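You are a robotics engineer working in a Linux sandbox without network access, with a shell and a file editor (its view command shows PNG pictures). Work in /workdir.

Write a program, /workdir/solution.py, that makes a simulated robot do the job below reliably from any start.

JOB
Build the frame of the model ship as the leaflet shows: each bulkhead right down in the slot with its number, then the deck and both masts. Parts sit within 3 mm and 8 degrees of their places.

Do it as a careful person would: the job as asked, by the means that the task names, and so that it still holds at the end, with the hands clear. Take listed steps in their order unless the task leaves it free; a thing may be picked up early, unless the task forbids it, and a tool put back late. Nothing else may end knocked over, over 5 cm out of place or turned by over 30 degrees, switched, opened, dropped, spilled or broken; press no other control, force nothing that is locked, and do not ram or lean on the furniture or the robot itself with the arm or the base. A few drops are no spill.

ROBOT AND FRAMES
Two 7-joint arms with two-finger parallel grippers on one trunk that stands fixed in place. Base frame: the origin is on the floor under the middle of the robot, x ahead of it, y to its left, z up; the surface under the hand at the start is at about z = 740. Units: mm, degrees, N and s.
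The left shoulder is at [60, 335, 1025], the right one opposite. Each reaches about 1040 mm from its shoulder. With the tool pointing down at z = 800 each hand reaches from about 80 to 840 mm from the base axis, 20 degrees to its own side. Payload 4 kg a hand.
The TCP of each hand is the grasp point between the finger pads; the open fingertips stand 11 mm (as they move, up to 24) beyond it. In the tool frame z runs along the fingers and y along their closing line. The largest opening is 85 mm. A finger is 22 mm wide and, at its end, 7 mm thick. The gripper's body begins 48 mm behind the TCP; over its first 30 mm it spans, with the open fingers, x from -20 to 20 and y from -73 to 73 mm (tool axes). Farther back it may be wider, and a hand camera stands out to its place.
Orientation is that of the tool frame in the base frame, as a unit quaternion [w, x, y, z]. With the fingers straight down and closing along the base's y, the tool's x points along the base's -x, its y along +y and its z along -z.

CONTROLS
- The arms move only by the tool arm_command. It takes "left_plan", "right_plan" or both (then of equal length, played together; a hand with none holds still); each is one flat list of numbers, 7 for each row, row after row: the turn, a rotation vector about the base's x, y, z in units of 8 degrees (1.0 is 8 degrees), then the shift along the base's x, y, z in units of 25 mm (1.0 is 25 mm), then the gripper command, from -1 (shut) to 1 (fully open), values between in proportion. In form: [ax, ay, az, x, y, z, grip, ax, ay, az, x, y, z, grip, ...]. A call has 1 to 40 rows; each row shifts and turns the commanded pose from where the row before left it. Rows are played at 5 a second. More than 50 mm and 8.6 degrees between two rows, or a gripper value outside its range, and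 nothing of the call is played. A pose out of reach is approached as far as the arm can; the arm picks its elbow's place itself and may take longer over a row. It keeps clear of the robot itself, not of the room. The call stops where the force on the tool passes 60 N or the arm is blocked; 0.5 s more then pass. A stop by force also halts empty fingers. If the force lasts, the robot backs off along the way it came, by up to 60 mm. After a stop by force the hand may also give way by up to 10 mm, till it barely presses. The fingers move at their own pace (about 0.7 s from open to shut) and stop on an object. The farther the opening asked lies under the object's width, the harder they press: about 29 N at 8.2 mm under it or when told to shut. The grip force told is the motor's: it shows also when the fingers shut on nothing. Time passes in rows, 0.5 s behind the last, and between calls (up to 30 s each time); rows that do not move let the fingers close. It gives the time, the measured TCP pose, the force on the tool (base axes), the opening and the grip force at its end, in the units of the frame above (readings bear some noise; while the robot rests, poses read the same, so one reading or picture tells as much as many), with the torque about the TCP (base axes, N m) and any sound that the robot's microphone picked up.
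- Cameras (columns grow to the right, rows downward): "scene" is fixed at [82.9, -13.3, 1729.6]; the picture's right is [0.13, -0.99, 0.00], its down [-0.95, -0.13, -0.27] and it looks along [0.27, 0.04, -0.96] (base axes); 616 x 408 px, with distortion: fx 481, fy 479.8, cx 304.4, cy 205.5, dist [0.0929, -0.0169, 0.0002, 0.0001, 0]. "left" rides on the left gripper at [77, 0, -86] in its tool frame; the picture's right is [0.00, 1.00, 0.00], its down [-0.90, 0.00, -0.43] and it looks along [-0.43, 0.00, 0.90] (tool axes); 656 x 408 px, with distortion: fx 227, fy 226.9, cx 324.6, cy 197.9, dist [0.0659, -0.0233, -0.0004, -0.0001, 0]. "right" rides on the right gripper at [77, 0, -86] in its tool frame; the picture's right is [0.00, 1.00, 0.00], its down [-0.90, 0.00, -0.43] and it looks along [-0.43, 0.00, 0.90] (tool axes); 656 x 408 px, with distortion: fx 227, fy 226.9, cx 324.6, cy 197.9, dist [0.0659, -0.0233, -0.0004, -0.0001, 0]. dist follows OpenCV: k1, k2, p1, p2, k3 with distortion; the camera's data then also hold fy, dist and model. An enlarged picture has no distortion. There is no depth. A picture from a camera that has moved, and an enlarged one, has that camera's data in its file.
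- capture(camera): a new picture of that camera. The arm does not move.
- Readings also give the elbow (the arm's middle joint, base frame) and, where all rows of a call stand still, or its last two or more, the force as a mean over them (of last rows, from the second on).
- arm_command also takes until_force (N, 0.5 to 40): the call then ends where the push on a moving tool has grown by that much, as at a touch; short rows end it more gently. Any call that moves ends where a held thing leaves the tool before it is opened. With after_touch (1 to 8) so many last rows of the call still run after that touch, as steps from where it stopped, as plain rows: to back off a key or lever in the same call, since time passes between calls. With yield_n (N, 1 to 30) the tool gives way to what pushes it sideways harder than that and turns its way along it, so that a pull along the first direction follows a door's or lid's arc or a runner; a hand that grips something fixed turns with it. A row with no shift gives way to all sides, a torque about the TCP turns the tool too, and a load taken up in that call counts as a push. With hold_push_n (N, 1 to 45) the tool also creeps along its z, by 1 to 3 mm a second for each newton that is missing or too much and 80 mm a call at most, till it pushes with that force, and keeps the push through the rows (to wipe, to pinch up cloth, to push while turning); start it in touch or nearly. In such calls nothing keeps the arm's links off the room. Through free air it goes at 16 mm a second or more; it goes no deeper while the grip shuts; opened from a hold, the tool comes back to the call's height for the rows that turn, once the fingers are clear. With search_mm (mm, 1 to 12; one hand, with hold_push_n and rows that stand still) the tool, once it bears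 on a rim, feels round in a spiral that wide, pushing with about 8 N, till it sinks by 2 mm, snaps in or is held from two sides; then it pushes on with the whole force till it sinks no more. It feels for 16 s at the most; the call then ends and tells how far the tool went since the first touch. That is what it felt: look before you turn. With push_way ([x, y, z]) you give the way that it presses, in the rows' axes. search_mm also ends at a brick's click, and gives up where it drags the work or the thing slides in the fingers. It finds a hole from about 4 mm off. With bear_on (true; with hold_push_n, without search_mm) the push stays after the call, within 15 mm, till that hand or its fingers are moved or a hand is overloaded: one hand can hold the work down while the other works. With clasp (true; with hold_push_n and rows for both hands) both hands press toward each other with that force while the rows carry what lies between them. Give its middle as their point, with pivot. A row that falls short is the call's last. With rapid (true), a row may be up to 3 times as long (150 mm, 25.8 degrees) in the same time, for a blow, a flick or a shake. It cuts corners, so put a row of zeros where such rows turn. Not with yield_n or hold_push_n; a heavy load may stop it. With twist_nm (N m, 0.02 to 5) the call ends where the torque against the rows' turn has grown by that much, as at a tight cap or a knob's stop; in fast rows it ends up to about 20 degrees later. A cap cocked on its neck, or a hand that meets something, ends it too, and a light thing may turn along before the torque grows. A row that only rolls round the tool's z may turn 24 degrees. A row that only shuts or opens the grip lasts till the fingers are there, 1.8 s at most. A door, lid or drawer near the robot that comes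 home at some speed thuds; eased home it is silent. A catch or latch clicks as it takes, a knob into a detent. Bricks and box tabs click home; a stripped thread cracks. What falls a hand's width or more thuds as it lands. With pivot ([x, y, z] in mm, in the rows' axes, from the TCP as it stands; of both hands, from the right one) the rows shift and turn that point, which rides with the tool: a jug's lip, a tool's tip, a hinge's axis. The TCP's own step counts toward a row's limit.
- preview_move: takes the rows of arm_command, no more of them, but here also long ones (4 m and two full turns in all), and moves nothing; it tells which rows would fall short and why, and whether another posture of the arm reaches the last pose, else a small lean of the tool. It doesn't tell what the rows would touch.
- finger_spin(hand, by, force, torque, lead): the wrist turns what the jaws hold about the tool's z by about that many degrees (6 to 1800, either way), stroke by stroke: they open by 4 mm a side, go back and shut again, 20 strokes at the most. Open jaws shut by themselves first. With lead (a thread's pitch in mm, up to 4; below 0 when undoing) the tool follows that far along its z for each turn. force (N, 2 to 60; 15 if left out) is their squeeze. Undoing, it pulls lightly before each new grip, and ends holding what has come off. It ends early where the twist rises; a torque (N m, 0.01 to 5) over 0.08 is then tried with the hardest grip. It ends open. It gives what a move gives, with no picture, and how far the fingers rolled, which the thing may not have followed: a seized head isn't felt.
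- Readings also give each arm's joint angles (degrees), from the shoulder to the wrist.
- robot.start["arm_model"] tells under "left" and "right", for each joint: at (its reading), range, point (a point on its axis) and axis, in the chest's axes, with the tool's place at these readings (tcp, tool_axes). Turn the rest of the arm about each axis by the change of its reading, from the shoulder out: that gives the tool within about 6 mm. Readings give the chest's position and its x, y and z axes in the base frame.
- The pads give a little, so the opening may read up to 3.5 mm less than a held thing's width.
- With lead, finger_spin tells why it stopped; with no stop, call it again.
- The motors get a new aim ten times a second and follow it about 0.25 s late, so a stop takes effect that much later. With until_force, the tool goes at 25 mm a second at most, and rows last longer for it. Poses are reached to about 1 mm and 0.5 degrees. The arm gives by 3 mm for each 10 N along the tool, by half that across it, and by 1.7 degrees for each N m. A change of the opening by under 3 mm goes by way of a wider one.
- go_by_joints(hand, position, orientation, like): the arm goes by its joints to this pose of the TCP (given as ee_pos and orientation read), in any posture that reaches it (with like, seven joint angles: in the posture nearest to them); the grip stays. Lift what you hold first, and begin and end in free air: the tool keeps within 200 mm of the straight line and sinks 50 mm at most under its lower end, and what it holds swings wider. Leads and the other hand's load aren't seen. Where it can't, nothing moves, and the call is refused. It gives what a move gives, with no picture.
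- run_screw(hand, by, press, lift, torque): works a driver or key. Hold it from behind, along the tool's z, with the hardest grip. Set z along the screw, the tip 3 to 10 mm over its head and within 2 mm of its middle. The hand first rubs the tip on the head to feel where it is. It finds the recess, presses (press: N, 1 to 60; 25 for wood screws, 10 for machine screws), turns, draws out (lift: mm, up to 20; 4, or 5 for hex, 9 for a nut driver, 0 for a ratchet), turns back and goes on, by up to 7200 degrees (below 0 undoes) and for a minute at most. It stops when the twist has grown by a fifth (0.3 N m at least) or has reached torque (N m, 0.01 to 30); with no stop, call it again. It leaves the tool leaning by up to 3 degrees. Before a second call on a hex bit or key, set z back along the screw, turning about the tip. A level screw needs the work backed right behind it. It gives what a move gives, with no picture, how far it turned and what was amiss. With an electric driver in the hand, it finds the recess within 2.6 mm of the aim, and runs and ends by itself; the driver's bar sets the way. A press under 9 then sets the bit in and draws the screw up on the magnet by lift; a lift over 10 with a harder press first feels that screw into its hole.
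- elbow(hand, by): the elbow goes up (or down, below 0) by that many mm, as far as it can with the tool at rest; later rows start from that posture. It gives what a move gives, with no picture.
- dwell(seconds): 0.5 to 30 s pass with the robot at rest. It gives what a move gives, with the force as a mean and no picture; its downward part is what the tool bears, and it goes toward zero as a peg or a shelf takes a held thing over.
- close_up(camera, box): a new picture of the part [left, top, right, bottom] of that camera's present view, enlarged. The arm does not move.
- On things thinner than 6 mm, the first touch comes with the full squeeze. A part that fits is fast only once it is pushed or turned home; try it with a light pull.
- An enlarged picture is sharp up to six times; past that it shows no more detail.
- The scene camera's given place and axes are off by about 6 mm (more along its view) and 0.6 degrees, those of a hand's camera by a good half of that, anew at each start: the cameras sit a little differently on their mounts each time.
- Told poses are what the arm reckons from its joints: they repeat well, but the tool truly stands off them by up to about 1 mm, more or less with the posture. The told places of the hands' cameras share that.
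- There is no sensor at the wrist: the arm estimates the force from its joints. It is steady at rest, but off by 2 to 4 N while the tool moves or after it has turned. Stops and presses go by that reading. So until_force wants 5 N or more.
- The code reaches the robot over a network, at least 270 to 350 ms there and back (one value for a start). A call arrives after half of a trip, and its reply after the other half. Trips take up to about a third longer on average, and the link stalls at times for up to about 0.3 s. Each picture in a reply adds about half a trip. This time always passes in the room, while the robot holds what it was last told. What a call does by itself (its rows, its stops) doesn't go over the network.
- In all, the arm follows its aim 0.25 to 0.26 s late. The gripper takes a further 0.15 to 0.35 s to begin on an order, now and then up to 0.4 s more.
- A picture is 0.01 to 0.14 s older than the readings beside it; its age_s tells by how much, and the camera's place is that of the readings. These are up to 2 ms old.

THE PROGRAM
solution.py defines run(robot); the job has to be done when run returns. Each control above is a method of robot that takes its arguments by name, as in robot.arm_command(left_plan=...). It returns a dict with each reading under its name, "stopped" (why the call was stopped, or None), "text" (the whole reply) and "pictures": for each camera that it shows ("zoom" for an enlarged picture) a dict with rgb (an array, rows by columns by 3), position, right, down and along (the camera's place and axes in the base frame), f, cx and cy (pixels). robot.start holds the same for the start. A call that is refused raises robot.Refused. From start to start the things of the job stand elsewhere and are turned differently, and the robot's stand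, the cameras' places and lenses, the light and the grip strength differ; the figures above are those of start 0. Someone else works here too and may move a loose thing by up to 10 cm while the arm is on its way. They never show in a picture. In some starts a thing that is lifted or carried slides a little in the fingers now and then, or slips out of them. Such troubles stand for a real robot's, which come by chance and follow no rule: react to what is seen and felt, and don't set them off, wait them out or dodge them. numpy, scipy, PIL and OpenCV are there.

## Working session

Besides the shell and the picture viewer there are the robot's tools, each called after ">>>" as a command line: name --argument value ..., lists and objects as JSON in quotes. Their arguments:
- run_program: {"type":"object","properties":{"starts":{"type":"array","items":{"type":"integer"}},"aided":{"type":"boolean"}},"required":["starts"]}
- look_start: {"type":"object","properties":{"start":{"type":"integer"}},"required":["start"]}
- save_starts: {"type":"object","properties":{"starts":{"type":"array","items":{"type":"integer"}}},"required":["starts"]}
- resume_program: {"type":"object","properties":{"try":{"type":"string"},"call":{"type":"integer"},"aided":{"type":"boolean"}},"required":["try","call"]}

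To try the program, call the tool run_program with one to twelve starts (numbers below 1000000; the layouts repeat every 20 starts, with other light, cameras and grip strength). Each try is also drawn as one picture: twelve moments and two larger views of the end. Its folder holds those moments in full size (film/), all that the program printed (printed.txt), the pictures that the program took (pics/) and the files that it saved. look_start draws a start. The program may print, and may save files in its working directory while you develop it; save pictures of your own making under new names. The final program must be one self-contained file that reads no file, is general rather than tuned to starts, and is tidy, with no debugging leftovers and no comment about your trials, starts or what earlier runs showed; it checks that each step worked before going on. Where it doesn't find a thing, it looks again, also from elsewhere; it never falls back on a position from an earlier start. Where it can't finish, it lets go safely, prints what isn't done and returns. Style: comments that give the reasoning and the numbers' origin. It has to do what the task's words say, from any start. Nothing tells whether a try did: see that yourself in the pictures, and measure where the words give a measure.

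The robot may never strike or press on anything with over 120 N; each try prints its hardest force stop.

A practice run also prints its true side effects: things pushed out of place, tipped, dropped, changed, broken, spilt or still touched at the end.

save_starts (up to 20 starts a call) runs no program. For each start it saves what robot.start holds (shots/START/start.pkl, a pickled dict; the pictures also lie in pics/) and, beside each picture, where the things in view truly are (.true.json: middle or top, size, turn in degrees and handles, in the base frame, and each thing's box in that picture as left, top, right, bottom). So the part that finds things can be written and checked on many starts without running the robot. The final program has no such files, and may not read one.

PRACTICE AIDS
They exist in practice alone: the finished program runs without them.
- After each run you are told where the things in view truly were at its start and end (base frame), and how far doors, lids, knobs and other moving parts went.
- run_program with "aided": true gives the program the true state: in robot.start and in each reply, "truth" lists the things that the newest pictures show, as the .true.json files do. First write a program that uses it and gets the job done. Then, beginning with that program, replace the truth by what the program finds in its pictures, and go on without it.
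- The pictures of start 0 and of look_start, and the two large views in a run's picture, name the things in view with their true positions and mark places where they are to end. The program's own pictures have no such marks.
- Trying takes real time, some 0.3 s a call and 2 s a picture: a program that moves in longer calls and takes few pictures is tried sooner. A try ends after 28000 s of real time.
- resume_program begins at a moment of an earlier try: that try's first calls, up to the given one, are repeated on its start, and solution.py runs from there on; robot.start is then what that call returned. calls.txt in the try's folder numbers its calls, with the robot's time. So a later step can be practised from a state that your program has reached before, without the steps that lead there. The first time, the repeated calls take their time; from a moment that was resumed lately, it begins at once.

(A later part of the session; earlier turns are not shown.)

```bash
cd /workdir && sed -n 1,560p solution.py
```

```text
"""Builds the frame of the model ship: bulkheads 1 to 8, the deck, then both masts.

Every piece of the kit is described as a few flat plates. A piece is found by matching the edges
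of its plates to the edges in the hand cameras' pictures. One hand carries a piece while the other
watches from the side; both cameras see piece and keel together, so their own errors cancel and a
piece that has slid in the fingers is still set in square. Units: mm, degrees, N.
"""
import contextlib
import copy
import functools
import itertools
import operator

import cv2
import numpy as np
from numpy.linalg import inv, norm
from scipy.optimize import linear_sum_assignment
from scipy.spatial.transform import Rotation


# ---------------------------------------------------------------------------------------------
# Poses and shapes
# ---------------------------------------------------------------------------------------------

def pose(shift=(0, 0, 0), turn=(0, 0, 0)):
    """4x4 pose from a shift and a rotation vector; either may be an array of many."""
    shift, turn = np.broadcast_arrays(np.array(shift, float), np.array(turn, float))
    T = np.zeros(shift.shape[:-1] + (4, 4))
    rotation = Rotation.from_rotvec(np.radians(turn).reshape(-1, 3))
    T[..., :3, :3] = rotation.as_matrix().reshape(shift.shape + (3,))
    T[..., :3, 3] = shift
    T[..., 3, 3] = 1
    return T


def at(x=0, y=0, z=0):
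    return pose((x, y, z))


def turned(x=0, y=0, z=0):
    return pose(turn=(x, y, z))


DOWN = turned(y=180)  # fingers down, closing along y, the camera on the robot's side


def turn_of(T):
    return np.degrees(Rotation.from_matrix(T[..., :3, :3]).as_rotvec())


def apply(T, points):
    return np.asarray(points, float) @ T[:3, :3].T + T[:3, 3]


def cross2(a, b):
    return a[..., 0] * b[..., 1] - a[..., 1] * b[..., 0]


class Plate:
    """An outline (and holes) in two axes, drawn out from lo to hi along the third axis. The edges
    of a stressed plate count so many times, and have to be seen in their own right."""

    def __init__(self, axis, lo, hi, *rings, stress=1):
        self.axis, self.stress = "xyz".index(axis), stress
        self.plane = [i for i in range(3) if i != self.axis]
        self.rings = []
        for i, ring in enumerate(rings):
            # The outline runs anticlockwise and holes clockwise: the wood is always to the left.
            ring = np.array(ring, float)
            anticlockwise = cross2(ring, np.roll(ring, -1, 0)).sum() > 0
            self.rings.append(ring if anticlockwise == (i == 0) else ring[::-1])
        self.corners = np.vstack(self.rings)
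        self.sides = np.vstack([np.roll(ring, -1, 0) - ring for ring in self.rings])
        self.lo = self.lift(self.corners.min(0), lo)
        self.hi = self.lift(self.corners.max(0), hi)

    def lift(self, point, height):
        return np.insert(np.array(point, float), self.axis, height)

    def edges(self):
        """Each edge as its two ends and the normals of the two faces that meet in it."""
        lo, hi = self.lo[self.axis], self.hi[self.axis]
        cap = self.lift((0, 0), 1)
        for ring in self.rings:
            ends = np.roll(ring, -1, 0)
            walls = [self.lift((d[1], -d[0]), 0) / norm(d) for d in ends - ring]
            for i, (a, b) in enumerate(zip(ring, ends)):
                yield self.lift(a, lo), self.lift(b, lo), walls[i], -cap
                yield self.lift(a, hi), self.lift(b, hi), walls[i], cap
                yield self.lift(a, lo), self.lift(a, hi), walls[i], walls[i - 1]

    def covers(self, flat):
        """Even-odd test: which points of the plate's plane lie on it."""
        to = flat[:, None] - self.corners
        straddles = (to[..., 1] < 0) != (to[..., 1] < self.sides[:, 1])
        beside = (cross2(self.sides, to) > 0) == (self.sides[:, 1] > 0)
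        return (straddles & beside).sum(1) % 2 == 1

    def contains(self, points):
        inside = ((points > self.lo) & (points < self.hi)).all(1)
        if inside.any():
            inside[inside] = self.covers(points[inside][:, self.plane])
        return inside

    def hit(self, eye, rays):
        """At what multiple of each ray from the eye the plate is entered (inf for a miss)."""
        a, b = (self.lo - eye) / rays, (self.hi - eye) / rays
        enter, leave = np.minimum(a, b).max(1), np.maximum(a, b).min(1)
        result = np.full(len(rays), np.inf)
        near = np.flatnonzero((enter < leave) & (enter > 0))
        if len(near):
            enter, span, way = enter[near], (leave - enter)[near], rays[near][:, self.plane]
            start = eye[self.plane] + enter[:, None] * way
            to = self.corners - start[:, None]
            slant = cross2(way[:, None], self.sides) + 1e-12
            far, along = cross2(to, self.sides) / slant, cross2(to, way[:, None]) / slant
            far[(far < 0) | (far > span[:, None]) | (along < 0) | (along > 1)] = np.inf
            result[near] = enter + np.where(self.covers(start), 0, far.min(1))
        return result


def box(x0, x1, y0, y1, z0, z1):
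    return Plate("z", z0, z1, [(x0, y0), (x1, y0), (x1, y1), (x0, y1)])


def circle(radius, x=0, y=0):
    angles = np.radians(np.arange(0, 360, 22.5))
    return np.c_[x + radius * np.cos(angles), y + radius * np.sin(angles)]


def mirrored(half):
    return list(half) + [(-a, b) for a, b in reversed(half)]


class Thing:
    """Plates with a pose in the base frame, and points spaced along all their edges."""

    def __init__(self, name, plates, spacing=2.0):
        self.name, self.plates, self.T = name, plates, None
        rows = []
        for plate in plates:
            for a, b, face1, face2 in plate.edges():
                length = norm(b - a)
                count = max(1, round(plate.stress * length / spacing))
                steps = (np.arange(count)[:, None] + 0.5) / count
                shared = np.r_[(b - a) / length, face1, face2, length / count, plate.stress]
                rows.append(np.c_[a + steps * (b - a), np.tile(shared, (count, 1))])
        rows = np.vstack(rows)
        self.points, self.tangents, self.face1, self.face2 = np.split(rows[:, :12], 4, axis=1)
        self.lengths, stress = rows[:, 12], np.float32(rows[:, 13:])
        self.parts = stress * (stress == np.unique(stress))  # each point's weight in each part
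        self.half = np.ptp(self.points, axis=0) / 2
        self.middle = self.points.min(0) + self.half
        self.radius = norm(self.points - self.middle, axis=1).max()
        # Faces that meet at under 35 degrees are shaded too much alike to show their edge.
        self.sharp = (self.face1 * self.face2).sum(1) < np.cos(np.radians(35))

    @property
    def centre(self):
        return apply(self.T, self.middle)

    @property
    def cloud(self):
        return apply(self.T, self.points)

    def placed(self, T):
        """A copy of the thing at another pose."""
        double = copy.copy(self)
        double.T = T
        return double

    def within(self, points):
        """Those of these points that lie inside the thing."""
        own = apply(inv(self.T), points)
        near = (abs(own - self.middle) < self.half).all(1)
        if near.any():
            near[near] = np.any([plate.contains(own[near]) for plate in self.plates], axis=0)
        return points[near]

    def overlaps(self, other):
        if (abs(apply(inv(self.T), other.centre) - self.middle) > self.half + other.radius).any():
            return False
        return len(self.within(other.cloud)) > 0 or len(other.within(self.cloud)) > 0

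    def showing(self, eye, pick=slice(None)):
        """Weight of each edge point seen from eye (own frame): contour 1, crease 0.5, else 0."""
        front1, front2 = (eye @ face[pick].T > (face[pick] * self.points[pick]).sum(1)
                          for face in (self.face1, self.face2))
        return (front1 ^ front2) + np.float32(0.5) * (front1 & front2 & self.sharp[pick])


def first_hit(things, eye, rays):
    nearest = np.full(len(rays), np.inf)
    for thing in things:
        own_eye, own_rays = apply(inv(thing.T), eye), rays @ thing.T[:3, :3] + 1e-9
        for plate in thing.plates:
            nearest = np.minimum(nearest, plate.hit(own_eye, own_rays))
    return nearest


# ---------------------------------------------------------------------------------------------
# The kit and the gripper. The figures are the pieces' own measured dimensions. Keel axes: origin
# on the mat under the middle of the stand, x away from the printed numbers, y to the stern, z up.
# ---------------------------------------------------------------------------------------------

# Number: width, depth below the top edge, exponent of the hull line (a superellipse).
BULKHEADS = {1: (52, 41, 1.48), 2: (72, 45, 1.11), 3: (86, 48, 0.83), 4: (96, 49, 0.69),
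             5: (90, 48, 0.77), 6: (78, 47, 0.95), 7: (62, 45, 1.24), 8: (44, 42, 1.60)}
SLOTS = {n: 171 - 38 * n for n in BULKHEADS}
# Length and the socket's y: the leaflet puts the tall mast aft and the short one forward.
MASTS = {"short mast": (108, -76), "tall mast": (135, 38)}
DECK_LEVEL, SOCKET_FLOOR = 78, 50
RACKS_Y, RACK_SLOTS_X, RACK_LEVEL = (268, -268), (-110, -58, -6, 46), 60
HOLDERS = ((-178, 215), (-178, -215))
BATTENS_X, BATTEN_LEVEL = -140, 8
BOARD_THICKNESS = 11


def notch(middle, half, top, floor):
    """A slot with a chamfered mouth, as outline points from left to right."""
    side = [(half + 1.7, top), (half, top - 2.6), (half, floor)]
    return [(middle - d, z) for d, z in side] + [(middle + d, z) for d, z in side[::-1]]


def make_board():
    """The board with all that is fixed to it: keel, stand, racks, mast holders, deck battens."""
    keel = [(160.5, 26.6), (-160, 26.6), (-168.2, 37.6), (-173.8, 50.6), (-178, 68.6), (-181, 94.3),
            (-168.8, 94.3), (-165, 68)]
    cuts = [(y, 2.7, 68, 48) for y in SLOTS.values()]
    cuts += [(y, 4.4, 68, SOCKET_FLOOR) for _, y in MASTS.values()]
    for cut in sorted(cuts):
        keel += notch(*cut)
    keel += [(152, 68), (152, 91.3), (166, 91.3)]
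    cheek = [(4.4, 46), (7.6, 46), (7.6, 68), (5.6, 68), (4.4, 65.4)]
    # Fixtures are sunk into the board, which hides their lowest edges: shadows falsify those.
    plates = [box(-207.7, 71.7, -329.6, 329.6, -BOARD_THICKNESS, 0), Plate("x", -2.6, 2.6, keel),
              box(-41.4, 41.4, -181.6, 181.6, -8, 19.1),
              box(-13.3, 13.3, -150.4, 160.4, 19.1, 25.5)]
    plates += [Plate("y", y - 7, y + 7, [(s * x, z) for x, z in cheek])
               for _, y in MASTS.values() for s in (1, -1)]
    spine = [(62, 50.5), (62, 6), (-126, 6), (-126, 50.5)]
    for x in RACK_SLOTS_X:
        spine += notch(x, 2.8, 50.5, 30)
    for y in RACKS_Y:
        plates += [box(-128, 64, y - 16, y + 16, -8, 6), Plate("y", y - 2.5, y + 2.5, spine)]
    plates += [Plate("z", -8, 22.5, circle(14.2, *place), circle(5.4, *place)) for place in HOLDERS]
    plates += [box(BATTENS_X - 30, BATTENS_X + 30, y - 4, y + 4, -8, BATTEN_LEVEL)
               for y in (-82, 82)]
    return Thing("board", plates, 3)


def make_leaflet():
    """An A3 sheet that leans back on a prop. Origin in the middle of its lower edge."""
    return Thing("leaflet", [Plate("y", -210, 210, [(0, 0), (134, 265), (193, 0)])], 4)


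def tip_length(opening):
    """How far the fingertips stand beyond the TCP: they swing on links 57.5 mm long."""
    return np.sqrt(57.5 ** 2 - (opening / 2 - 5.7) ** 2) - 33


@functools.lru_cache(None)
def gripper_shape(opening, margin):
    y, tip = opening / 2, tip_length(opening)
    # Half width, outer face, rear end and front end of the pad, its back, knuckle and links.
    finger = [(11, y + 7.5, tip - 38, tip), (7.5, y + 14, tip - 38, tip - 6),
              (19.5, y + 14, -60, tip - 38), (13.5, y + 31.5, -60, tip - 43),
              (13.5, y / 2 + 50, -60, tip - 65)]
    boxes = [(-x, x, *sorted((s * y, s * outer)), rear, front)
             for x, outer, rear, front in finger for s in (1, -1)]
    palm = (-20, 20, -65 - y / 5, 65 + y / 5, -110, -48)
    wrist, camera = (-45, 45, -45, 45, -350, -78), (45, 108, -24, 24, -135, -72)
    return Thing("hand", [box(x0 - margin, x1 + margin, y0 - margin, y1 + margin, z0, z1)
                          for x0, x1, y0, y1, z0, z1 in boxes + [palm, wrist, camera]], 3)


def gripper(tool, opening, margin=0):
    return gripper_shape(round(opening), margin).placed(tool)


class Grip:
    """A way to hold a piece: the tool's pose in the piece's axes and the width between the pads.
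    The fingers come and go opened by gap more. Among possible grips a low rank is preferred; one
    point of rank weighs as much as one degree of lean."""

    def __init__(self, fingertips, width, gap, rank):
        self.T = fingertips @ at(z=-tip_length(width))
        self.width, self.opening, self.rank = width, min(width + gap, 85), rank


class Piece(Thing):
    """place: its pose in the ship; stands: where the kit keeps such pieces (both in keel axes);
    entry: how far above its place it first meets the ship; turns: those that leave it the same;
    lying: its turns when it lies loose on level ground."""

    def __init__(self, name, plates, place, stands, entry, turns, lying):
        super().__init__(name, plates)
        self.place, self.entry = place, entry
        self.stands, self.lying = np.array(stands), np.array(lying)
        self.twins = np.array([turned(z=angle) for angle in turns])
        self.grips, self.last_seen, self.taken_from = [], None, None

    def add_grip(self, fingertips, width, gap, rank):
        """Adds it for each equal turn of the piece, and with the camera on either side."""
        for twin, flip in itertools.product(self.twins, (0, 180)):
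            tips = twin @ fingertips @ turned(z=flip)
            self.grips.append(Grip(tips, width, gap, rank + flip / 18))

    def lose(self):
        if self.T is not None:
            self.last_seen, self.T = self.centre, None


def make_bulkhead(n):
    """Origin in the middle of the top edge; a horn stands up at either end of that edge."""
    width, depth, power = BULKHEADS[n]
    half, angles = width / 2, np.linspace(0, np.pi / 2, 10)
    horn = [(half - 4, 0), (half - 2.3, 12), (half, 12)]
    hull = list(zip(4.4 + (half - 4.4) * np.cos(angles) ** power, -depth * np.sin(angles) ** power))
    plate = Plate("y", -2.55, 2.55, mirrored(horn + hull + [(2.7, 2.6 - depth), (2.7, -30)]))
    stands = [pose((x, y, RACK_LEVEL), (0, 0, 90)) for y in RACKS_Y for x in RACK_SLOTS_X]
    piece = Piece(f"bulkhead {n}", [plate], at(0, SLOTS[n], DECK_LEVEL), stands,
                  entry=depth - 10, turns=(0, 180), lying=[turned(x=90)])
    # By its faces. Held beside the keel rather than over it, nearly the whole pad lies on the wood.
    pad = np.mgrid[-10:11:4, 0:1, -36:0:4].reshape(3, -1).T
    beside = 19 if width > 60 else 17
    for x, z, lean in itertools.product((6, beside, 31), (-32, -22, -12), range(-180, 180, 15)):
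        tips = at(x, 0, z) @ turned(y=lean) @ DOWN
        on_wood = plate.contains(apply(tips, pad)).mean()
        if on_wood > 0.2 and apply(inv(tips), piece.points)[:, 2].min() > -60:
            piece.add_grip(tips, 5, 10, 60 * (1 - on_wood) + abs(x - beside) / 2 + z * 0.7 + 16)
    # By its top edge and the two tips of its hull, for when it lies flat. Propped on something, it
    # needs a slanting hand; y is how far past the middle of the wood the higher fingertip reaches.
    slants = [(0, 0), (12, 0), (-12, 0), (24, 0), (-24, 0), (0, 15), (0, -15)]
    for x, y, (pitch, roll) in itertools.product((-6, 0, 6), (8, 2, 1, 0), slants):
        deeper = depth / 2 * abs(np.sin(np.radians(pitch)))
        tips = at(x, y + deeper, -depth / 2) @ turned(z=roll) @ turned(x=pitch - 90)
        piece.add_grip(tips, depth, 9, 40 - 10 * min(y, 3) + abs(pitch) + abs(roll))
    # By its two sides, if the fingers open that far.
    for y, roll in itertools.product((8, 2, 1), (0, 15, -15)) if width < 80 else ():
        tips = at(0, y, -2) @ turned(x=roll - 90) @ turned(z=90)
        piece.add_grip(tips, width, 9, 60 - 10 * min(y, 3) + abs(roll))
    return piece


def make_deck():
    """Origin on the underside. It is held by its cabin, failing that by its faces or its edges."""
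    inside_horns = [(BULKHEADS[n][0] / 2 - 5.6, y) for n, y in SLOTS.items()]
    side = [(15.7, 150.2), *inside_horns, (2.6, -163)]
    holes = [circle(4.7, 0, y) for _, y in MASTS.values()]
    cabin, hatch = box(-14.8, 14.8, -41, 8.7, 3, 17.7), box(-10, 10, 88, 112, 3, 8.7)
    plates = [Plate("z", 0, 3, mirrored(side), *holes), cabin, hatch]
    piece = Piece("deck", plates, at(z=DECK_LEVEL), [at(BATTENS_X, 5, BATTEN_LEVEL)],
                  entry=16, turns=(0,), lying=[turned(), turned(y=180)])
    for lean in (0, -20, 20, -40, 40):
        # Leaning, the pad dips a corner, which has to stay over the planks.
        tips = at(0, -16.1, 5 + 11 * abs(np.sin(np.radians(lean))))
        piece.add_grip(tips @ turned(y=lean) @ DOWN, 49.7, 14, 0)
        piece.add_grip(tips @ turned(z=90) @ turned(y=lean) @ DOWN, 29.6, 14, 30)
    for (x, y), s in itertools.product((side[3], side[6]), (1, -1)):
        piece.add_grip(at(s * (x - 20), y, 1.5) @ turned(y=-90 * s) @ turned(z=90), 3, 12, 40)
    for x, y in (side[2], side[6]):
        piece.add_grip(at(0, y, 5) @ turned(z=90), 2 * x + 3, 12, 60)
    return piece


def make_mast(name):
    """Origin at the foot. It is held by the pin above its collar; once fallen, by its foot, by
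    its shaft or, lengthwise in a narrow gap, by the collar's rim."""
    length, y = MASTS[name]
    # Any two straight lines look like the shaft, so it is the collar that has to be borne out.
    collar = Plate("z", length - 24.2, length - 21.8, circle(10.1), stress=3)
    shaft = Plate("z", 0.8, length, circle(3.85))
    piece = Piece(name, [shaft, collar], at(0, y, SOCKET_FLOOR), [at(*place) for place in HOLDERS],
                  entry=31, turns=range(0, 360, 30), lying=[turned(y=86)])
    piece.add_grip(at(z=length - 18) @ DOWN, 7.7, 14, 0)
    piece.add_grip(at(z=20), 7.7, 14, 30)
    for z, lean, beyond in itertools.product((length - 58, 30), (45, 90, 135), (9, 5, 3)):
        # The pad's leading corner reaches so far beyond the mast's axis.
        x = 11 * abs(np.cos(np.radians(lean))) - beyond
        piece.add_grip(at(x, 0, z) @ turned(y=lean) @ DOWN, 7.7, 12, 50 - 4 * beyond)
    piece.add_grip(at(4.6, 0, length - 23) @ turned(y=90) @ turned(z=90) @ DOWN, 2.4, 12, 90)
    return piece


# ---------------------------------------------------------------------------------------------
# Seeing
# ---------------------------------------------------------------------------------------------

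DIRECTIONS = 12  # edge directions told apart in a search, 15 degrees each
RANDOM = np.random.default_rng(0)


def sample(image, u, v):
    return cv2.remap(image, np.float32(u), np.float32(v), cv2.INTER_LINEAR)


def camera_pose(picture):
    axes = np.array([picture[key] for key in ("right", "down", "along")])
    return pose(picture["position"], turn_of(axes.T))


class Mount:
    """How a camera truly sits, relative to its told place."""

    def __init__(self):
        self.T = np.eye(4)


class View:
    """An enlarged (so undistorted) picture, its camera's pose and its colour gradients."""

    def __init__(self, picture, mount, hands):
        self.T = self.told = camera_pose(picture)
        self.mount, self.hands, self.f = mount, hands, picture["f"]
        self.K = np.array([[self.f, 0, picture["cx"]], [0, self.f, picture["cy"]], [0, 0, 1]])
        self.rgb = np.asarray(picture["rgb"])
        self.height, self.width = self.rgb.shape[:2]
        # Relative to the brightness around it, an edge is as strong in shade as in light; the 25
        # keeps grain in the darkest parts from counting.
        level = cv2.GaussianBlur(np.float32(self.rgb), (0, 0), 1) + 25
        around = cv2.GaussianBlur(level, (0, 0), 6)
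        du, dv = (cv2.Sobel(level, cv2.CV_32F, *order) / 8 / around for order in ((1, 0), (0, 1)))
        self.tensor = np.dstack([(du * du).sum(2), (du * dv).sum(2), (dv * dv).sum(2)])
        green = level[..., 1] > 1.16 * level[..., 0]  # the cutting mat; all wood is more red
        self.mat = cv2.erode(np.uint8(green), np.ones((5, 5), np.uint8))
        self.ignored, self.maps = np.zeros_like(self.mat), {}

    @property
    def camera(self):
        return self.T @ self.mount.T

    def project(self, points):
        image = apply(inv(self.camera), points) @ self.K.T
        depth = np.maximum(image[..., 2], 1e-3)
        return image[..., :2] / depth[..., None], depth

    def within(self, u, v, margin=3):
        right, bottom = self.width - 1 - margin, self.height - 1 - margin
        return (u > margin) & (v > margin) & (u < right) & (v < bottom)

    def rays(self, pixels):
        """Rays of depth 1 through these pixels, in the base's axes."""
        return np.c_[pixels, np.ones(len(pixels))] @ inv(self.K).T @ self.camera[:3, :3].T

    def depth_map(self, things):
        """Depth of the nearest of these things or of the hands, for every fourth pixel."""
        v, u = np.mgrid[0:self.height:4, 0:self.width:4] + 1.5
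        rays = self.rays(np.c_[u.ravel(), v.ravel()])
        return first_hit([*things, *self.hands], self.camera[:3, 3], rays).reshape(u.shape)

    def ignore(self, things):
        """Leaves the edges of these things out of searches: they are accounted for."""
        for thing in things:
            outline = Outline(thing, self, things, 1)
            along = outline.across[:, ::-1] * (1, -1) * 1.5 / outline.pixel[:, None]
            lines = np.stack([outline.pixels - along, outline.pixels + along], 1)
            cv2.polylines(self.ignored, list(np.int32(lines + 0.5)), False, 1, 4)
        self.maps = {}

    def edge_maps(self, shrink):
        """Per direction, how near each cell of shrink x shrink pixels is to an edge (at most 1)."""
        if shrink not in self.maps:
            uu, uv, vv = np.moveaxis(self.tensor, 2, 0)
            across = np.arctan2(2 * uv, uu - vv) / 2
            slope = np.sqrt(np.hypot(uu - vv, 2 * uv))
            v, u = np.indices(slope.shape)
            ridge = np.ones(slope.shape, bool)
            for s in (1, -1):
                ridge &= slope >= sample(slope, u + s * np.cos(across), v + s * np.sin(across))
            strength = trust(slope) * ridge * (1 - (self.ignored | self.mat))
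            small = lambda image: cv2.resize(np.float32(image), None, fx=1 / shrink, fy=1 / shrink,
                                             interpolation=cv2.INTER_AREA)
            bare = cv2.erode(small(self.mat), np.ones((3, 3), np.uint8))
            maps = []
            for k in range(DIRECTIONS):
                off = np.cos(across - k * np.pi / DIRECTIONS)
                lines = small(strength * np.exp(-(off / 0.35) ** 2)) * shrink
                # A blur of 1 cell leaves 0.4 of a line's height. Clutter matches everything,
                # so the wider mean is taken off; no edge of a piece lies on the bare mat.
                near = np.minimum(cv2.GaussianBlur(lines, (0, 0), 1) / 0.4, 1)
                maps.append(near - 0.5 * cv2.GaussianBlur(near, (0, 0), 4) - 0.3 * bare)
            self.maps[shrink] = np.array(maps)
        return self.maps[shrink]


def trust(slope):
    """0 for grain and wood figure, 1 for a clear edge (a step of some 10 % in brightness)."""
    return np.clip((slope - 0.012) / 0.04, 0, 1)


class Outline:
    """The visible edge points of a thing in a view, with the picture's edges beside each."""

    def __init__(self, thing, view, others, reach):
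        camera = view.camera
        eye = camera[:3, 3]
        points = apply(thing.T, thing.points)
        pixels, depth = view.project(points)
        weight = thing.showing(apply(inv(thing.T), eye)) * view.within(*pixels.T)
        keep = np.flatnonzero(weight)
        rays = points[keep] - eye
        buried = (1 - first_hit({thing, *others, *view.hands}, eye, rays)) * norm(rays, axis=1)
        keep = keep[buried < 0.7]
        points, self.pixels, depth = points[keep], pixels[keep], depth[keep]
        # Each point is matched only across its edge: along the normal of the plane through the
        # edge and the eye. Distances are in mm along that normal.
        rays, tangents = points - eye, thing.tangents[keep] @ thing.T[:3, :3].T
        normal = np.cross(rays / norm(rays, axis=1)[:, None], tangents)
        seen_length = norm(normal, axis=1) + 1e-9
        normal /= seen_length[:, None]
        self.weight = weight[keep] * thing.lengths[keep] * seen_length
        self.parts = thing.parts[keep]
        own, seen = normal @ thing.T[:3, :3], normal @ camera[:3, :3]
        self.by_thing = np.c_[own, np.radians(np.cross(thing.points[keep], own))]
        self.by_camera = -np.c_[seen, np.radians(np.cross(apply(inv(camera), points), seen))]
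        flat = norm(seen[:, :2], axis=1)
        self.across, self.pixel = seen[:, :2] / flat[:, None], flat * depth / view.f
        self.thing, self.view = thing, view
        self.offsets = self.strengths = np.zeros((0, 1))
        if len(keep):
            self.find_edges(reach)

    def find_edges(self, reach):
        count = int(np.clip(reach / np.median(self.pixel), 3, 60)) + 1
        steps = np.arange(-count, count + 1)
        (u, v), (a, b) = self.pixels.T[..., None], self.across.T[..., None]
        uu, uv, vv = np.moveaxis(sample(self.view.tensor, u + a * steps, v + b * steps), 2, 0)
        power = np.maximum(uu * a * a + 2 * uv * a * b + vv * b * b, 0)
        slope = np.sqrt(power)
        before, here, after = slope[:, :-2], slope[:, 1:-1], slope[:, 2:]
        # An edge counts if it runs within about 25 degrees of the model's.
        parallel = np.clip((power / (uu + vv + 1e-9) - 0.75) / 0.15, 0, 1)[:, 1:-1]
        self.strengths = trust(here) * parallel * ((here > before) & (here >= after))
        fraction = np.clip((after - before) / (2 * (2 * here - before - after) + 1e-9), -0.5, 0.5)
        self.offsets = (steps[1:-1] + fraction) * self.pixel[:, None]

    def support(self, moved, tolerance):
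        """How much each picture edge speaks for its point, once that has moved by so much."""
        tolerance = np.maximum(tolerance, 0.8 * self.pixel)[:, None]
        return self.strengths * np.exp(-0.5 * ((self.offsets - np.c_[moved]) / tolerance) ** 2)


def borne_out(thing, views, others, tolerance=0.5):
    """For each part of a thing, the mm of edge that the pictures bear out, and those in view."""
    found = expected = 0
    for view in views:
        o = Outline(thing, view, others, 3 * tolerance)
        u, v = np.int32(o.pixels.T + 0.5)
        matched = np.minimum(2 * o.support(0, tolerance).max(1), 1) * (1 - view.ignored[v, u])
        found, expected = found + o.weight * matched @ o.parts, expected + o.weight @ o.parts
    return found, expected


def agreement(thing, views, others, tolerance=0.5):
    """The share of a thing's edges that is borne out; it is low if hardly any are in view. Of a
    stressed part half as much will do: a mast's white collar may stand against white paper."""
    found, expected = borne_out(thing, views, others, tolerance)
    shares = found / (expected + 20)
    return min(shares[0], 2 * shares[-1])
```

```bash
cd /workdir && sed -n 560,1060p solution.py
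```

```text
    return min(shares[0], 2 * shares[-1])


def fit(free, views, others, tolerance=2.0):
    """Moves things, views and mounts until the things' edges lie on those of the pictures.

    free tells for each of them how far it is likely to be off (three shifts, three turns, in its
    own axes). Each point is drawn to all edges near it, and the circle narrows step by step.
    """
    # The told pose of a hand is good to about 1 mm; its turn repeats much better than that.
    free = {**{view: (0.5, 0.5, 0.5, 0.1, 0.1, 0.1) for view in views}, **free}
    columns = {item: slice(6 * i, 6 * i + 6) for i, item in enumerate(free)}
    for view in views:
        view.T = view.told
    origin = {item: item.T for item in free}
    prior = 1 / np.concatenate(list(free.values())) ** 2.0
    total = np.zeros(len(prior))
    for circle_mm in np.geomspace(tolerance, 0.3, 5):
        outlines = [Outline(thing, view, others, 3 * circle_mm)
                    for thing in free if isinstance(thing, Thing) for view in views]
        slopes = [np.zeros((len(o.weight), len(prior))) for o in outlines]
        for o, J in zip(outlines, slopes):
            J[:, columns[o.thing]] = o.by_thing
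            for item in {o.view, o.view.mount} & set(free):
                J[:, columns[item]] = o.by_camera
        step = np.zeros(len(prior))
        for _ in range(6):
            A, b = np.diag(prior), -prior * total
            for o, J in zip(outlines, slopes):
                support = o.support(J @ step, circle_mm)
                votes = support.sum(1) + 1e-9
                # Errors along an edge go together: 10 mm of it count as one reading of 0.3 mm.
                weight = o.weight / 10 * votes / (votes + 0.2) / np.maximum(0.3, 0.7 * o.pixel) ** 2
                A += J.T @ (J * weight[:, None])
                b += J.T @ (weight * (support * o.offsets).sum(1) / votes)
            step = np.linalg.solve(A, b)
        total += step
        for item, column in columns.items():
            item.T = origin[item] @ pose(*total[column].reshape(2, 3))


def scores(thing, poses, view, hidden_beyond, tolerance):
    """How many mm of each part's edges speak for each of many poses, beyond what chance gives."""
    pick = np.random.default_rng(0).permutation(len(thing.points))[:300]
    seen = np.float32(inv(view.camera) @ poses)
    shrink = int(np.clip(round(tolerance * view.f / abs(np.median(seen[:, 2, 3]))), 1, 16))
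    maps = view.edge_maps(shrink)
    points, tangents = np.float32(thing.points[pick].T), np.float32(thing.tangents[pick].T)
    lengths = np.float32(thing.lengths[pick] * len(thing.points) / len(pick) / view.f)
    result = []
    for batch in np.array_split(seen, len(seen) // 200 + 1):
        M = np.float32(view.K) @ batch[:, :3]
        u, v, depth = np.moveaxis(M[..., :3] @ points + M[..., 3:], 1, 0)
        du, dv, dz = np.moveaxis(M[..., :3] @ tangents, 1, 0)
        depth = np.maximum(depth, 1)
        u, v = u / depth, v / depth
        du, dv = du - u * dz, dv - v * dz
        inside = view.within(u, v, shrink + 3)
        u, v = np.int32(u * inside + 0.5), np.int32(v * inside + 0.5)
        direction = np.int32((np.arctan2(dv, du) / np.pi + 1) * DIRECTIONS + 0.5) % DIRECTIONS
        weight = thing.showing(inv(batch)[:, :3, 3], pick) * lengths * np.sqrt(du * du + dv * dv)
        weight *= inside & (depth < hidden_beyond[v // 4, u // 4])
        match = maps[direction, v // shrink, u // shrink] - 0.1
        result.append((weight * match) @ thing.parts[pick])
    return np.concatenate(result)


def rater(views, others):
    """A function that rates poses of a thing by these views; its weakest part counts threefold."""
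    depths = [view.depth_map(others) + 3 for view in views]

    def rate(thing, poses, tolerance):
        parts = sum(scores(thing, poses.reshape(-1, 4, 4), view, depth, tolerance)
                    for view, depth in zip(views, depths))
        return (parts.sum(1) + 2 * parts.min(1)).reshape(poses.shape[:-2])

    return rate


def scatter(thing, poses, spread, count):
    """Random poses within +-spread (three shifts, three turns about its middle) of given ones."""
    poses = np.reshape(poses, (-1, 1, 4, 4))
    steps = RANDOM.uniform(-1, 1, (len(poses), count, 6)) * spread
    return poses @ pose(steps[..., :3] + thing.middle, steps[..., 3:]) @ pose(-thing.middle)


def search(thing, guesses, freedom, views, others, tolerance):
    """Sets the thing to the pose that matches best. The most promising guesses each climb to their
    own best pose (along the axes marked in freedom) while the match is made ever stricter."""
    rate = rater(views, [other for other in others if other is not thing])
    guesses = np.reshape(guesses, (-1, 4, 4))
    rating = rate(thing, guesses, tolerance)
    unit = np.repeat([1, np.degrees(1.5 / thing.radius)], 3) * (np.array(freedom) > 0)
    climbers = int(np.clip(len(guesses) / 100, 20, 600))
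    for strictness, count in zip(np.geomspace(tolerance, 0.7, 8), np.geomspace(climbers, 5, 8)):
        guesses = guesses[np.argsort(-rating)[:int(count)]]
        brood = np.hstack([guesses[:, None], scatter(thing, guesses, unit * strictness, 24)])
        rating = rate(thing, brood, strictness)
        guesses, rating = brood[np.arange(len(brood)), rating.argmax(1)], rating.max(1)
    thing.T = guesses[rating.argmax()]


# ---------------------------------------------------------------------------------------------
# The hands
# ---------------------------------------------------------------------------------------------

TOUCH = 8  # N; safely above the 2 to 4 N by which the force reading errs in motion
POSTURE = (-25, 22, -50, 88, 17, 78, 155)  # joint angles: elbow up and out, the wrist free to turn
UPPER_ARM, FOREARM, WRIST = 421, 314, 310  # from joint to joint and on to the TCP, by the arm model
SPAN = (260, 705)  # shoulder to wrist: the elbow allows 243 to 735, and lifting takes some of that


class Setback(Exception):
    """A step did not work out; the piece in question is taken up afresh."""


class Hand:
    def __init__(self, robot, name, readings):
        self.robot, self.name, self.readings = robot, name, readings
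        self.side = 1 if name == "left" else -1
        self.shoulder = np.array([60, self.side * 335, 1025])
        self.other, self.divide = None, 0  # divide: the y at which the other hand's side begins
        self.aim, self.opening = self.T, self.width
        self.piece = self.grip = None
        self.lens = robot.start["pictures"][name]
        self.camera, self.mount = inv(self.T) @ camera_pose(self.lens), Mount()

    @property
    def T(self):
        w, x, y, z = self.readings[self.name + "_orientation"]
        turn = np.degrees(Rotation.from_quat([x, y, z, w]).as_rotvec())
        return pose(self.readings[self.name + "_ee_pos"], turn)

    @property
    def width(self):
        return self.readings[self.name + "_grip_width"]

    @property
    def touching(self):
        return norm(self.readings[self.name + "_wrist_force"]) > TOUCH

    def upright(self, x, y, z, heading=0):
        return at(x, y, z) @ turned(z=self.side * heading) @ DOWN

    def heading(self, tool):
        """The tool's turn about the vertical. From the working posture the wrist can turn nearly
        all the way round in the sense counted here, but only some 25 degrees against it."""
        quat = Rotation.from_matrix((tool @ DOWN)[..., :3, :3]).as_quat()
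        return (self.side * np.degrees(2 * np.arctan2(quat[..., 2], quat[..., 3])) + 35) % 360 - 35

    def strain(self, tools):
        """How awkward tool poses are: leaning, far round, or on the other hand's side. It is
        infinite where elbow or wrist would come near their stops, or the arm near the other."""
        lean = np.degrees(np.arccos(np.clip(-tools[..., 2, 2], -1, 1)))
        heading = self.heading(tools)
        wrist = tools[..., :3, 3] - WRIST * tools[..., :3, 2]
        across = np.maximum(self.side * (self.divide - wrist[..., 1]), 0)
        x, y, z = np.moveaxis(wrist - self.shoulder, -1, 0)
        span, bearing = np.sqrt(x * x + y * y + z * z), np.arctan2(y, x)
        # The forearm's direction with the elbow up, by the law of cosines.
        cosine = (FOREARM ** 2 + span ** 2 - UPPER_ARM ** 2) / (2 * FOREARM * span)
        slope = np.arcsin(z / span) - np.arccos(np.clip(cosine, -1, 1))
        forearm = np.stack([np.cos(slope) * np.cos(bearing), np.cos(slope) * np.sin(bearing),
                            np.sin(slope)], -1)
        bent = (forearm * tools[..., :3, 2]).sum(-1) < np.cos(np.radians(105))
        able = (span > SPAN[0]) & (span < SPAN[1]) & (x > 80) & ~bent & (across < 230)
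        able &= (lean < 65) & (heading > -20) & (heading < 310)
        return np.where(able, lean + abs(heading) / 8 + across / 5, np.inf)

    def within_reach(self, tool):
        """The pose moved level, toward the shoulder or away, as far as is needed to reach it."""
        arm = apply(tool, (0, 0, -WRIST)) - self.shoulder
        wanted = np.clip(norm(arm[:2]), SPAN[0] - 30, np.sqrt(SPAN[1] ** 2 - arm[2] ** 2))
        return at(*arm[:2] * (wanted / norm(arm[:2]) - 1)) @ tool

    def is_wound_up(self):
        """Whether the arm has strayed from the working posture, as it may after leaning far."""
        return abs(np.subtract(self.readings[self.name + "_joint angles"], POSTURE))[:6].max() > 50

    def unwind(self):
        """Takes up the working posture, high enough for any swing on the way."""
        self.move(at(z=max(0, 1120 - self.T[2, 3])) @ self.aim)
        # Where the robot knows no way there, the arm works on in the posture that it has.
        with contextlib.suppress(self.robot.Refused):
            self.readings.update(self.robot.go_by_joints(
                hand=self.name, position=[420, self.side * 260, 1120], orientation=[0, 0, 1, 0],
                like=list(POSTURE)))
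        self.aim = self.T

    def rows(self, poses, step, swing):
        """Straight lines through these poses, in rows of at most step mm and swing degrees."""
        rows, last, grip = [], self.aim, min(self.opening / 42.5 - 1, 1)
        for tool in poses:
            turn, shift = turn_of(tool @ inv(last)), tool[:3, 3] - last[:3, 3]
            count = int(max(norm(shift) / step, norm(turn) / swing)) + 1
            rows += [[*(turn / count / 8), *(shift / count / 25), grip]] * count
            last = tool
        return np.array(rows)

    def can_follow(self, poses):
        plan = {self.name + "_plan": self.rows(poses, 200, 45).ravel().tolist()}
        return "fall short" not in self.robot.preview_move(**plan)["text"]

    def move(self, *poses, step=45, opening=None, **feel):
        """Goes through these poses. Tells whether it got to the last one."""
        if opening is not None:
            self.opening = opening
        rows = self.rows(poses, step, 8.3)
        for first in range(0, len(rows), 40):
            plan = {self.name + "_plan": rows[first:first + 40].ravel().tolist()}
            self.readings.update(self.robot.arm_command(**plan, **feel))
            if self.readings["stopped"]:
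                break
        # Rows add to the commanded pose, which isn't told. In free air the reading stands within
        # 1 mm of it and only nudges the reckoning. An arm that is merely pushed aside keeps its
        # command; one that was stopped, or ran out of reach, starts anew from where it is.
        miss, stopped = inv(poses[-1]) @ self.T, self.readings["stopped"]
        arrived = not stopped and norm(miss[:3, 3]) < 3 and norm(turn_of(miss)) < 2
        if self.touching and not stopped:
            self.aim = poses[-1]
        elif arrived:
            self.aim = poses[-1] @ pose(0.3 * miss[:3, 3], 0.3 * turn_of(miss))
        else:
            self.aim = self.T
        self.check_hold()
        return arrived

    def check_hold(self):
        if self.piece:
            self.piece.T = self.T @ inv(self.grip.T)
            if self.width < 1:
                self.piece.lose()
                self.piece = None
                raise Setback("it slipped out of the fingers")

    def fingers(self, opening):
        self.move(self.aim, opening=opening)

    def look(self, point, radius):
        """An enlarged picture of what lies within radius of the point."""
        x, y, depth = apply(inv(self.T @ self.camera), point)
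        lens, depth = self.lens, max(depth, 20)
        size = np.array(np.shape(lens["rgb"])[1::-1])
        half = size / 2 * np.clip(radius * lens["f"] / depth / (size[1] / 2), 1 / 6, 1)
        middle = np.array([x, y]) * lens["f"] / depth + (lens["cx"], lens["cy"])
        middle = np.clip(middle, half, size - half)
        corners = [int(v) for v in (*(middle - half), *(middle + half))]
        reply = self.robot.close_up(camera=self.name, box=corners)
        self.readings.update(reply)
        hands = [gripper(hand.T, hand.width) for hand in (self, self.other)]
        return View(reply["pictures"]["zoom"], self.mount, hands)


# ---------------------------------------------------------------------------------------------
# The job
# ---------------------------------------------------------------------------------------------

TABLE = 740  # rough height of the surface; the pictures then give the true one
SEEN = 0.62  # share of edges borne out: 0.75 to 0.9 for a right pose, about 0.3 for a wrong one
SURE = 0.7   # the same for the best of a search, which may match wood figure or print by chance
BOARD_SEEN = 0.5  # the same for the board, some of which the loose pieces hide
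ALLOWED = 3  # mm, and in proportion 8 degrees: the job's tolerance
GOOD = 1.8   # mm; a piece that seems farther off than this is set again
FIRST = operator.itemgetter(0)
CREEP = (1, 1, 0.3, 0.03, 0.03, 0.2)  # the board lies loose on the table and may shift a little


class Builder:
    def __init__(self, robot):
        readings = dict(robot.start)
        self.robot = robot
        self.hands = left, right = [Hand(robot, name, readings) for name in ("left", "right")]
        left.other, right.other = right, left
        self.board, self.leaflet = make_board(), make_leaflet()
        self.table = Thing("table", [box(-900, 900, -900, 900, -99, -BOARD_THICKNESS)], 1000)
        self.bulkheads = [make_bulkhead(n) for n in BULKHEADS]
        self.deck, self.masts = make_deck(), [make_mast(name) for name in MASTS]
        self.pieces = [*self.bulkheads, self.deck, *self.masts]
        self.done = set()

    @property
    def things(self):
        return [thing for thing in (self.board, self.leaflet, *self.pieces) if thing.T is not None]

    @property
    def resting(self):
        return [thing for thing in self.things if thing not in [hand.piece for hand in self.hands]]

    @property
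    def holder(self):
        return next((hand for hand in self.hands if hand.piece), None)

    def nearer_hand(self, point):
        return self.hands[int(point[1] < self.board.T[1, 3])]

    # ----- Moving about -----

    def is_free(self, shape, piece=None):
        """Whether the shape keeps clear of everything but the piece."""
        obstacles = (*self.resting, self.table.placed(self.board.T))
        return not any(shape.overlaps(thing) for thing in obstacles if thing is not piece)

    def relief(self):
        """A function that tells the height of all that stands within some 30 mm of given points."""
        def cells(points):
            return tuple(np.clip(points[:, :2] // 10 + 100, 0, 199).astype(int).T)

        heights = np.full((200, 200), self.board.T[2, 3])
        for thing in self.resting:
            np.maximum.at(heights, cells(thing.cloud), thing.cloud[:, 2])
        heights = cv2.dilate(heights, np.ones((7, 7)))
        return lambda points: heights[cells(points)]

    def safe_height(self, hand, tools, gap):
        """The TCP's height at which hand and load, going through these poses, clear all by gap."""
        relief = self.relief()
        shape = gripper_shape(round(hand.width), 0).points
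        if hand.piece:
            shape = np.vstack([shape, apply(inv(hand.grip.T), hand.piece.points)])
        heights = []
        for a, b in zip(tools, tools[1:]):
            for share in np.linspace(0, 1, 25):
                tool = pose(share * (b - a)[:3, 3]) @ a @ pose(turn=share * turn_of(inv(a) @ b))
                points = apply(tool, shape)
                heights.append(tool[2, 3] + (relief(points) - points[:, 2]).max())
        return max(heights) + gap

    def route(self, hand, goal):
        """Up, across and down. A load gets room enough to slide the length of a pad."""
        across = [hand.aim, goal]
        headings = hand.heading(np.array(across))
        if np.ptp(headings) > 120:  # the short way round might pass the wrist's stop
            across.insert(1, hand.upright(*(hand.aim + goal)[:3, 3] / 2, headings.mean()))
        height = self.safe_height(hand, across, 50 if hand.piece else 20)
        way = [hand.aim] + [at(z=max(0, height - tool[2, 3])) @ tool for tool in across] + [goal]
        return [b for a, b in zip(way, way[1:]) if not np.allclose(a, b, atol=0.01)] or [goal]

    def travel(self, hand, goal, opening=None):
        """Where the arm runs into a joint's stop, it tries again from the working posture."""
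        for fresh in (False, True):
            if fresh:
                hand.unwind()
            if hand.move(*self.route(hand, goal), step=40 if hand.piece else 48, opening=opening):
                return
            if hand.touching or hand.readings["stopped"]:
                break
            if norm(hand.T[:3, 3] - goal[:3, 3]) < 10 and hand.move(goal):
                return
        raise Setback(f"the {hand.name} hand did not get to where it was sent")

    def station(self, hand, tool, opening=None):
        """Takes a hand to about this pose: higher where things stand in the way."""
        tool = hand.within_reach(tool)
        lift = max(0, self.safe_height(hand, [tool, tool], 25) - tool[2, 3])
        self.travel(hand, at(z=lift) @ tool, opening)

    def park(self, hand):
        rest = hand.upright(420, hand.divide + hand.side * 390, TABLE + 240, 20)
        if hand.is_wound_up():
            hand.unwind()
        if norm(rest[:3, 3] - hand.T[:3, 3]) > 10:
            self.travel(hand, rest)

    # ----- Finding things -----

    def fit_with_board(self, free, views, tolerance):
        """Fits the board along with these; whatever rests on it goes where it goes."""
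        before = self.board.T
        fit({self.board: CREEP, **free}, views, self.things, tolerance)
        self.ride_along(before, free)

    def ride_along(self, before, but=()):
        for thing in self.resting:
            if thing in self.pieces and thing not in but:
                thing.T = self.board.T @ inv(before) @ thing.T

    def find_board(self):
        """Searches the whole table from above, from further viewpoints if need be."""
        before = self.board.T
        for hand in self.hands:
            hand.unwind()
        for x, y, z in ((420, 260, 1120), (320, 200, 1200), (480, 330, 1200)):
            for hand in self.hands:
                hand.move(hand.upright(x, hand.side * y, z), opening=0 if hand.piece else 85)
            views = [hand.look((x, 0, TABLE), 1000) for hand in self.hands]
            middle = at(500, 0, TABLE + BOARD_THICKNESS)
            guesses = scatter(self.board, middle, (280, 280, 15, 0, 0, 45), 60000)
            search(self.board, guesses, (1, 1, 1, 0, 0, 1), views, [], 12)
            unsure = {view: (3, 3, 3, 0.4, 0.4, 0.4) for view in views}
            fit({self.board: (5, 5, 5, 0.03, 0.03, 1), **unsure}, views, [], 4)
            if agreement(self.board, views, [], 1) > BOARD_SEEN:
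                if before is not None:
                    self.ride_along(before)
                for hand in self.hands:
                    hand.divide = self.board.T[1, 3]
                return self.find_leaflet(views)
        self.board.T = before
        raise Setback("the board with the keel was not found")

    def find_leaflet(self, views):
        """It stands close behind the board, where the hands have to keep clear of it."""
        behind = self.board.T @ at(190, 0, -BOARD_THICKNESS)
        guesses = scatter(self.leaflet, behind, (120, 300, 0, 0, 0, 25), 20000)
        search(self.leaflet, guesses, (1, 1, 0, 0, 0, 1), views, [self.board], 8)
        if agreement(self.leaflet, views, [self.board], 2) < 0.4:
            self.leaflet.T = None

    def board_stands(self, views):
        """Whether the pictures show the board where it was. If not, it is found anew."""
        if agreement(self.board, views, self.things) > BOARD_SEEN:
            return True
        self.find_board()
        return False

    def calibrate(self):
        """Finds how the cameras sit by seeing the keel from four sides with each of them, and then
        the rack on its side. Returns these views."""
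        views = []
        for hand in self.hands:
            s = hand.side
            stations = [(at(-60, s * 40, 140) @ turned(y=-30) @ DOWN, (0, s * 50, 50), 90),
                        (hand.upright(30, s * 60, 150), (0, s * 50, 50), 90),
                        (hand.upright(-30, s * 60, 150, 170), (0, s * 50, 50), 90),
                        (hand.upright(-50, s * 130, 160, 90), (0, s * 70, 50), 90),
                        (hand.upright(-40, s * 268, 190, 20), (-70, s * 268, 50), 125),
                        (hand.upright(-120, s * 280, 210, 20), (-120, s * 240, 50), 125)]
            for tool, point, radius in stations:
                self.station(hand, self.board.T @ tool)
                views.append(hand.look(apply(self.board.T, point), radius))
            self.park(hand)
        # The task gives the mounts' errors as some 3 mm and 0.35 degrees.
        free = {hand.mount: (3, 3, 3, 0.4, 0.4, 0.4) for hand in self.hands}
        for tolerance in (6, 3, 1.5):
            fit({self.board: (5, 5, 5, 0.03, 0.03, 1), **free}, views, [], tolerance)
        return views

    def survey(self):
        """Finds the board and tells which piece stands where: no two have the same outline."""
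        for _ in range(3):  # the board may be moved between two views
            for hand in self.hands:
                hand.mount = Mount()
            self.find_board()
            views = self.calibrate()
            if all(agreement(self.board, [view], []) > BOARD_SEEN for view in views):
                break
        else:
            raise Setback("the views of the keel do not agree")
        rate = rater(views, [self.board])
        for kind in (self.bulkheads, [self.deck], self.masts):
            stands = self.board.T @ kind[0].stands
            match = [rate(piece, stands, 0.7) for piece in kind]
            for piece, index in zip(kind, linear_sum_assignment(match, maximize=True)[1]):
                piece.T = stands[index]

    def locate(self, piece, views, doubt, spread):
        """Measures a piece together with the board. Where it isn't about as expected (doubt), it
        is searched for within spread. Tells whether it was made out."""
        expected = piece.T
        self.fit_with_board({piece: doubt}, views, 2)
        first, share = piece.T, agreement(piece, views, self.things)
        if share < 0.75:
            search(piece, scatter(piece, expected, spread, 20000), spread, views, self.things, 2.5)
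            self.fit_with_board({piece: doubt}, views, 1)
            if agreement(piece, views, self.things) < max(share + 0.05, SURE):
                piece.T = first
        if agreement(piece, views, self.things) < SEEN:
            piece.T = expected
            return False
        if piece in self.masts:
            # A mast's turn about its own axis can't be seen, so its x is laid along the keel's x
            # or, when it is far from upright, downward.
            wanted = self.board.T[:3, 0] if piece.T[2, 2] > 0.9 else np.array([0, 0, -1])
            x, y, _ = wanted @ piece.T[:3, :3]
            piece.T = piece.T @ turned(z=np.degrees(np.arctan2(y, x)))
        return True

    def see_resting(self, piece, views):
        return self.locate(piece, views, (2,) * 6, (10, 10, 10, 8, 8, 8))

    def see_held(self, hand):
        """Measures the piece in the hand. It slides in the plane of the pads; a second, wider look
        also allows for its having tilted between them."""
        piece = hand.piece
        for margin, play in ((25, 3), (60, 25)):
            radius = min(piece.radius, 95) + margin
            views = [h.look(piece.centre - (0, 0, 20), radius) for h in (hand.other, hand)]
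            hand.check_hold()
            across = abs(hand.grip.T[:3, 1])
            slides = np.r_[across < 0.95, across > 0.3]
            spread = np.where(slides, 55, np.repeat((3, play), 3))
            if self.locate(piece, views, np.where(slides, 3, 0.5), spread):
                hand.grip.T = inv(piece.T) @ hand.T
                return views
        raise Setback("it could not be made out in the hand")

    def inspect(self, piece):
        """Two close views of a resting piece: from the side, then from where it will be taken."""
        hand, grip = next(self.ways_to_take(piece), (None, None))
        if hand:
            tool = piece.T @ grip.T
            above = hand.upright(*tool[:3, 3] + (0, 0, 65), hand.heading(tool))
```

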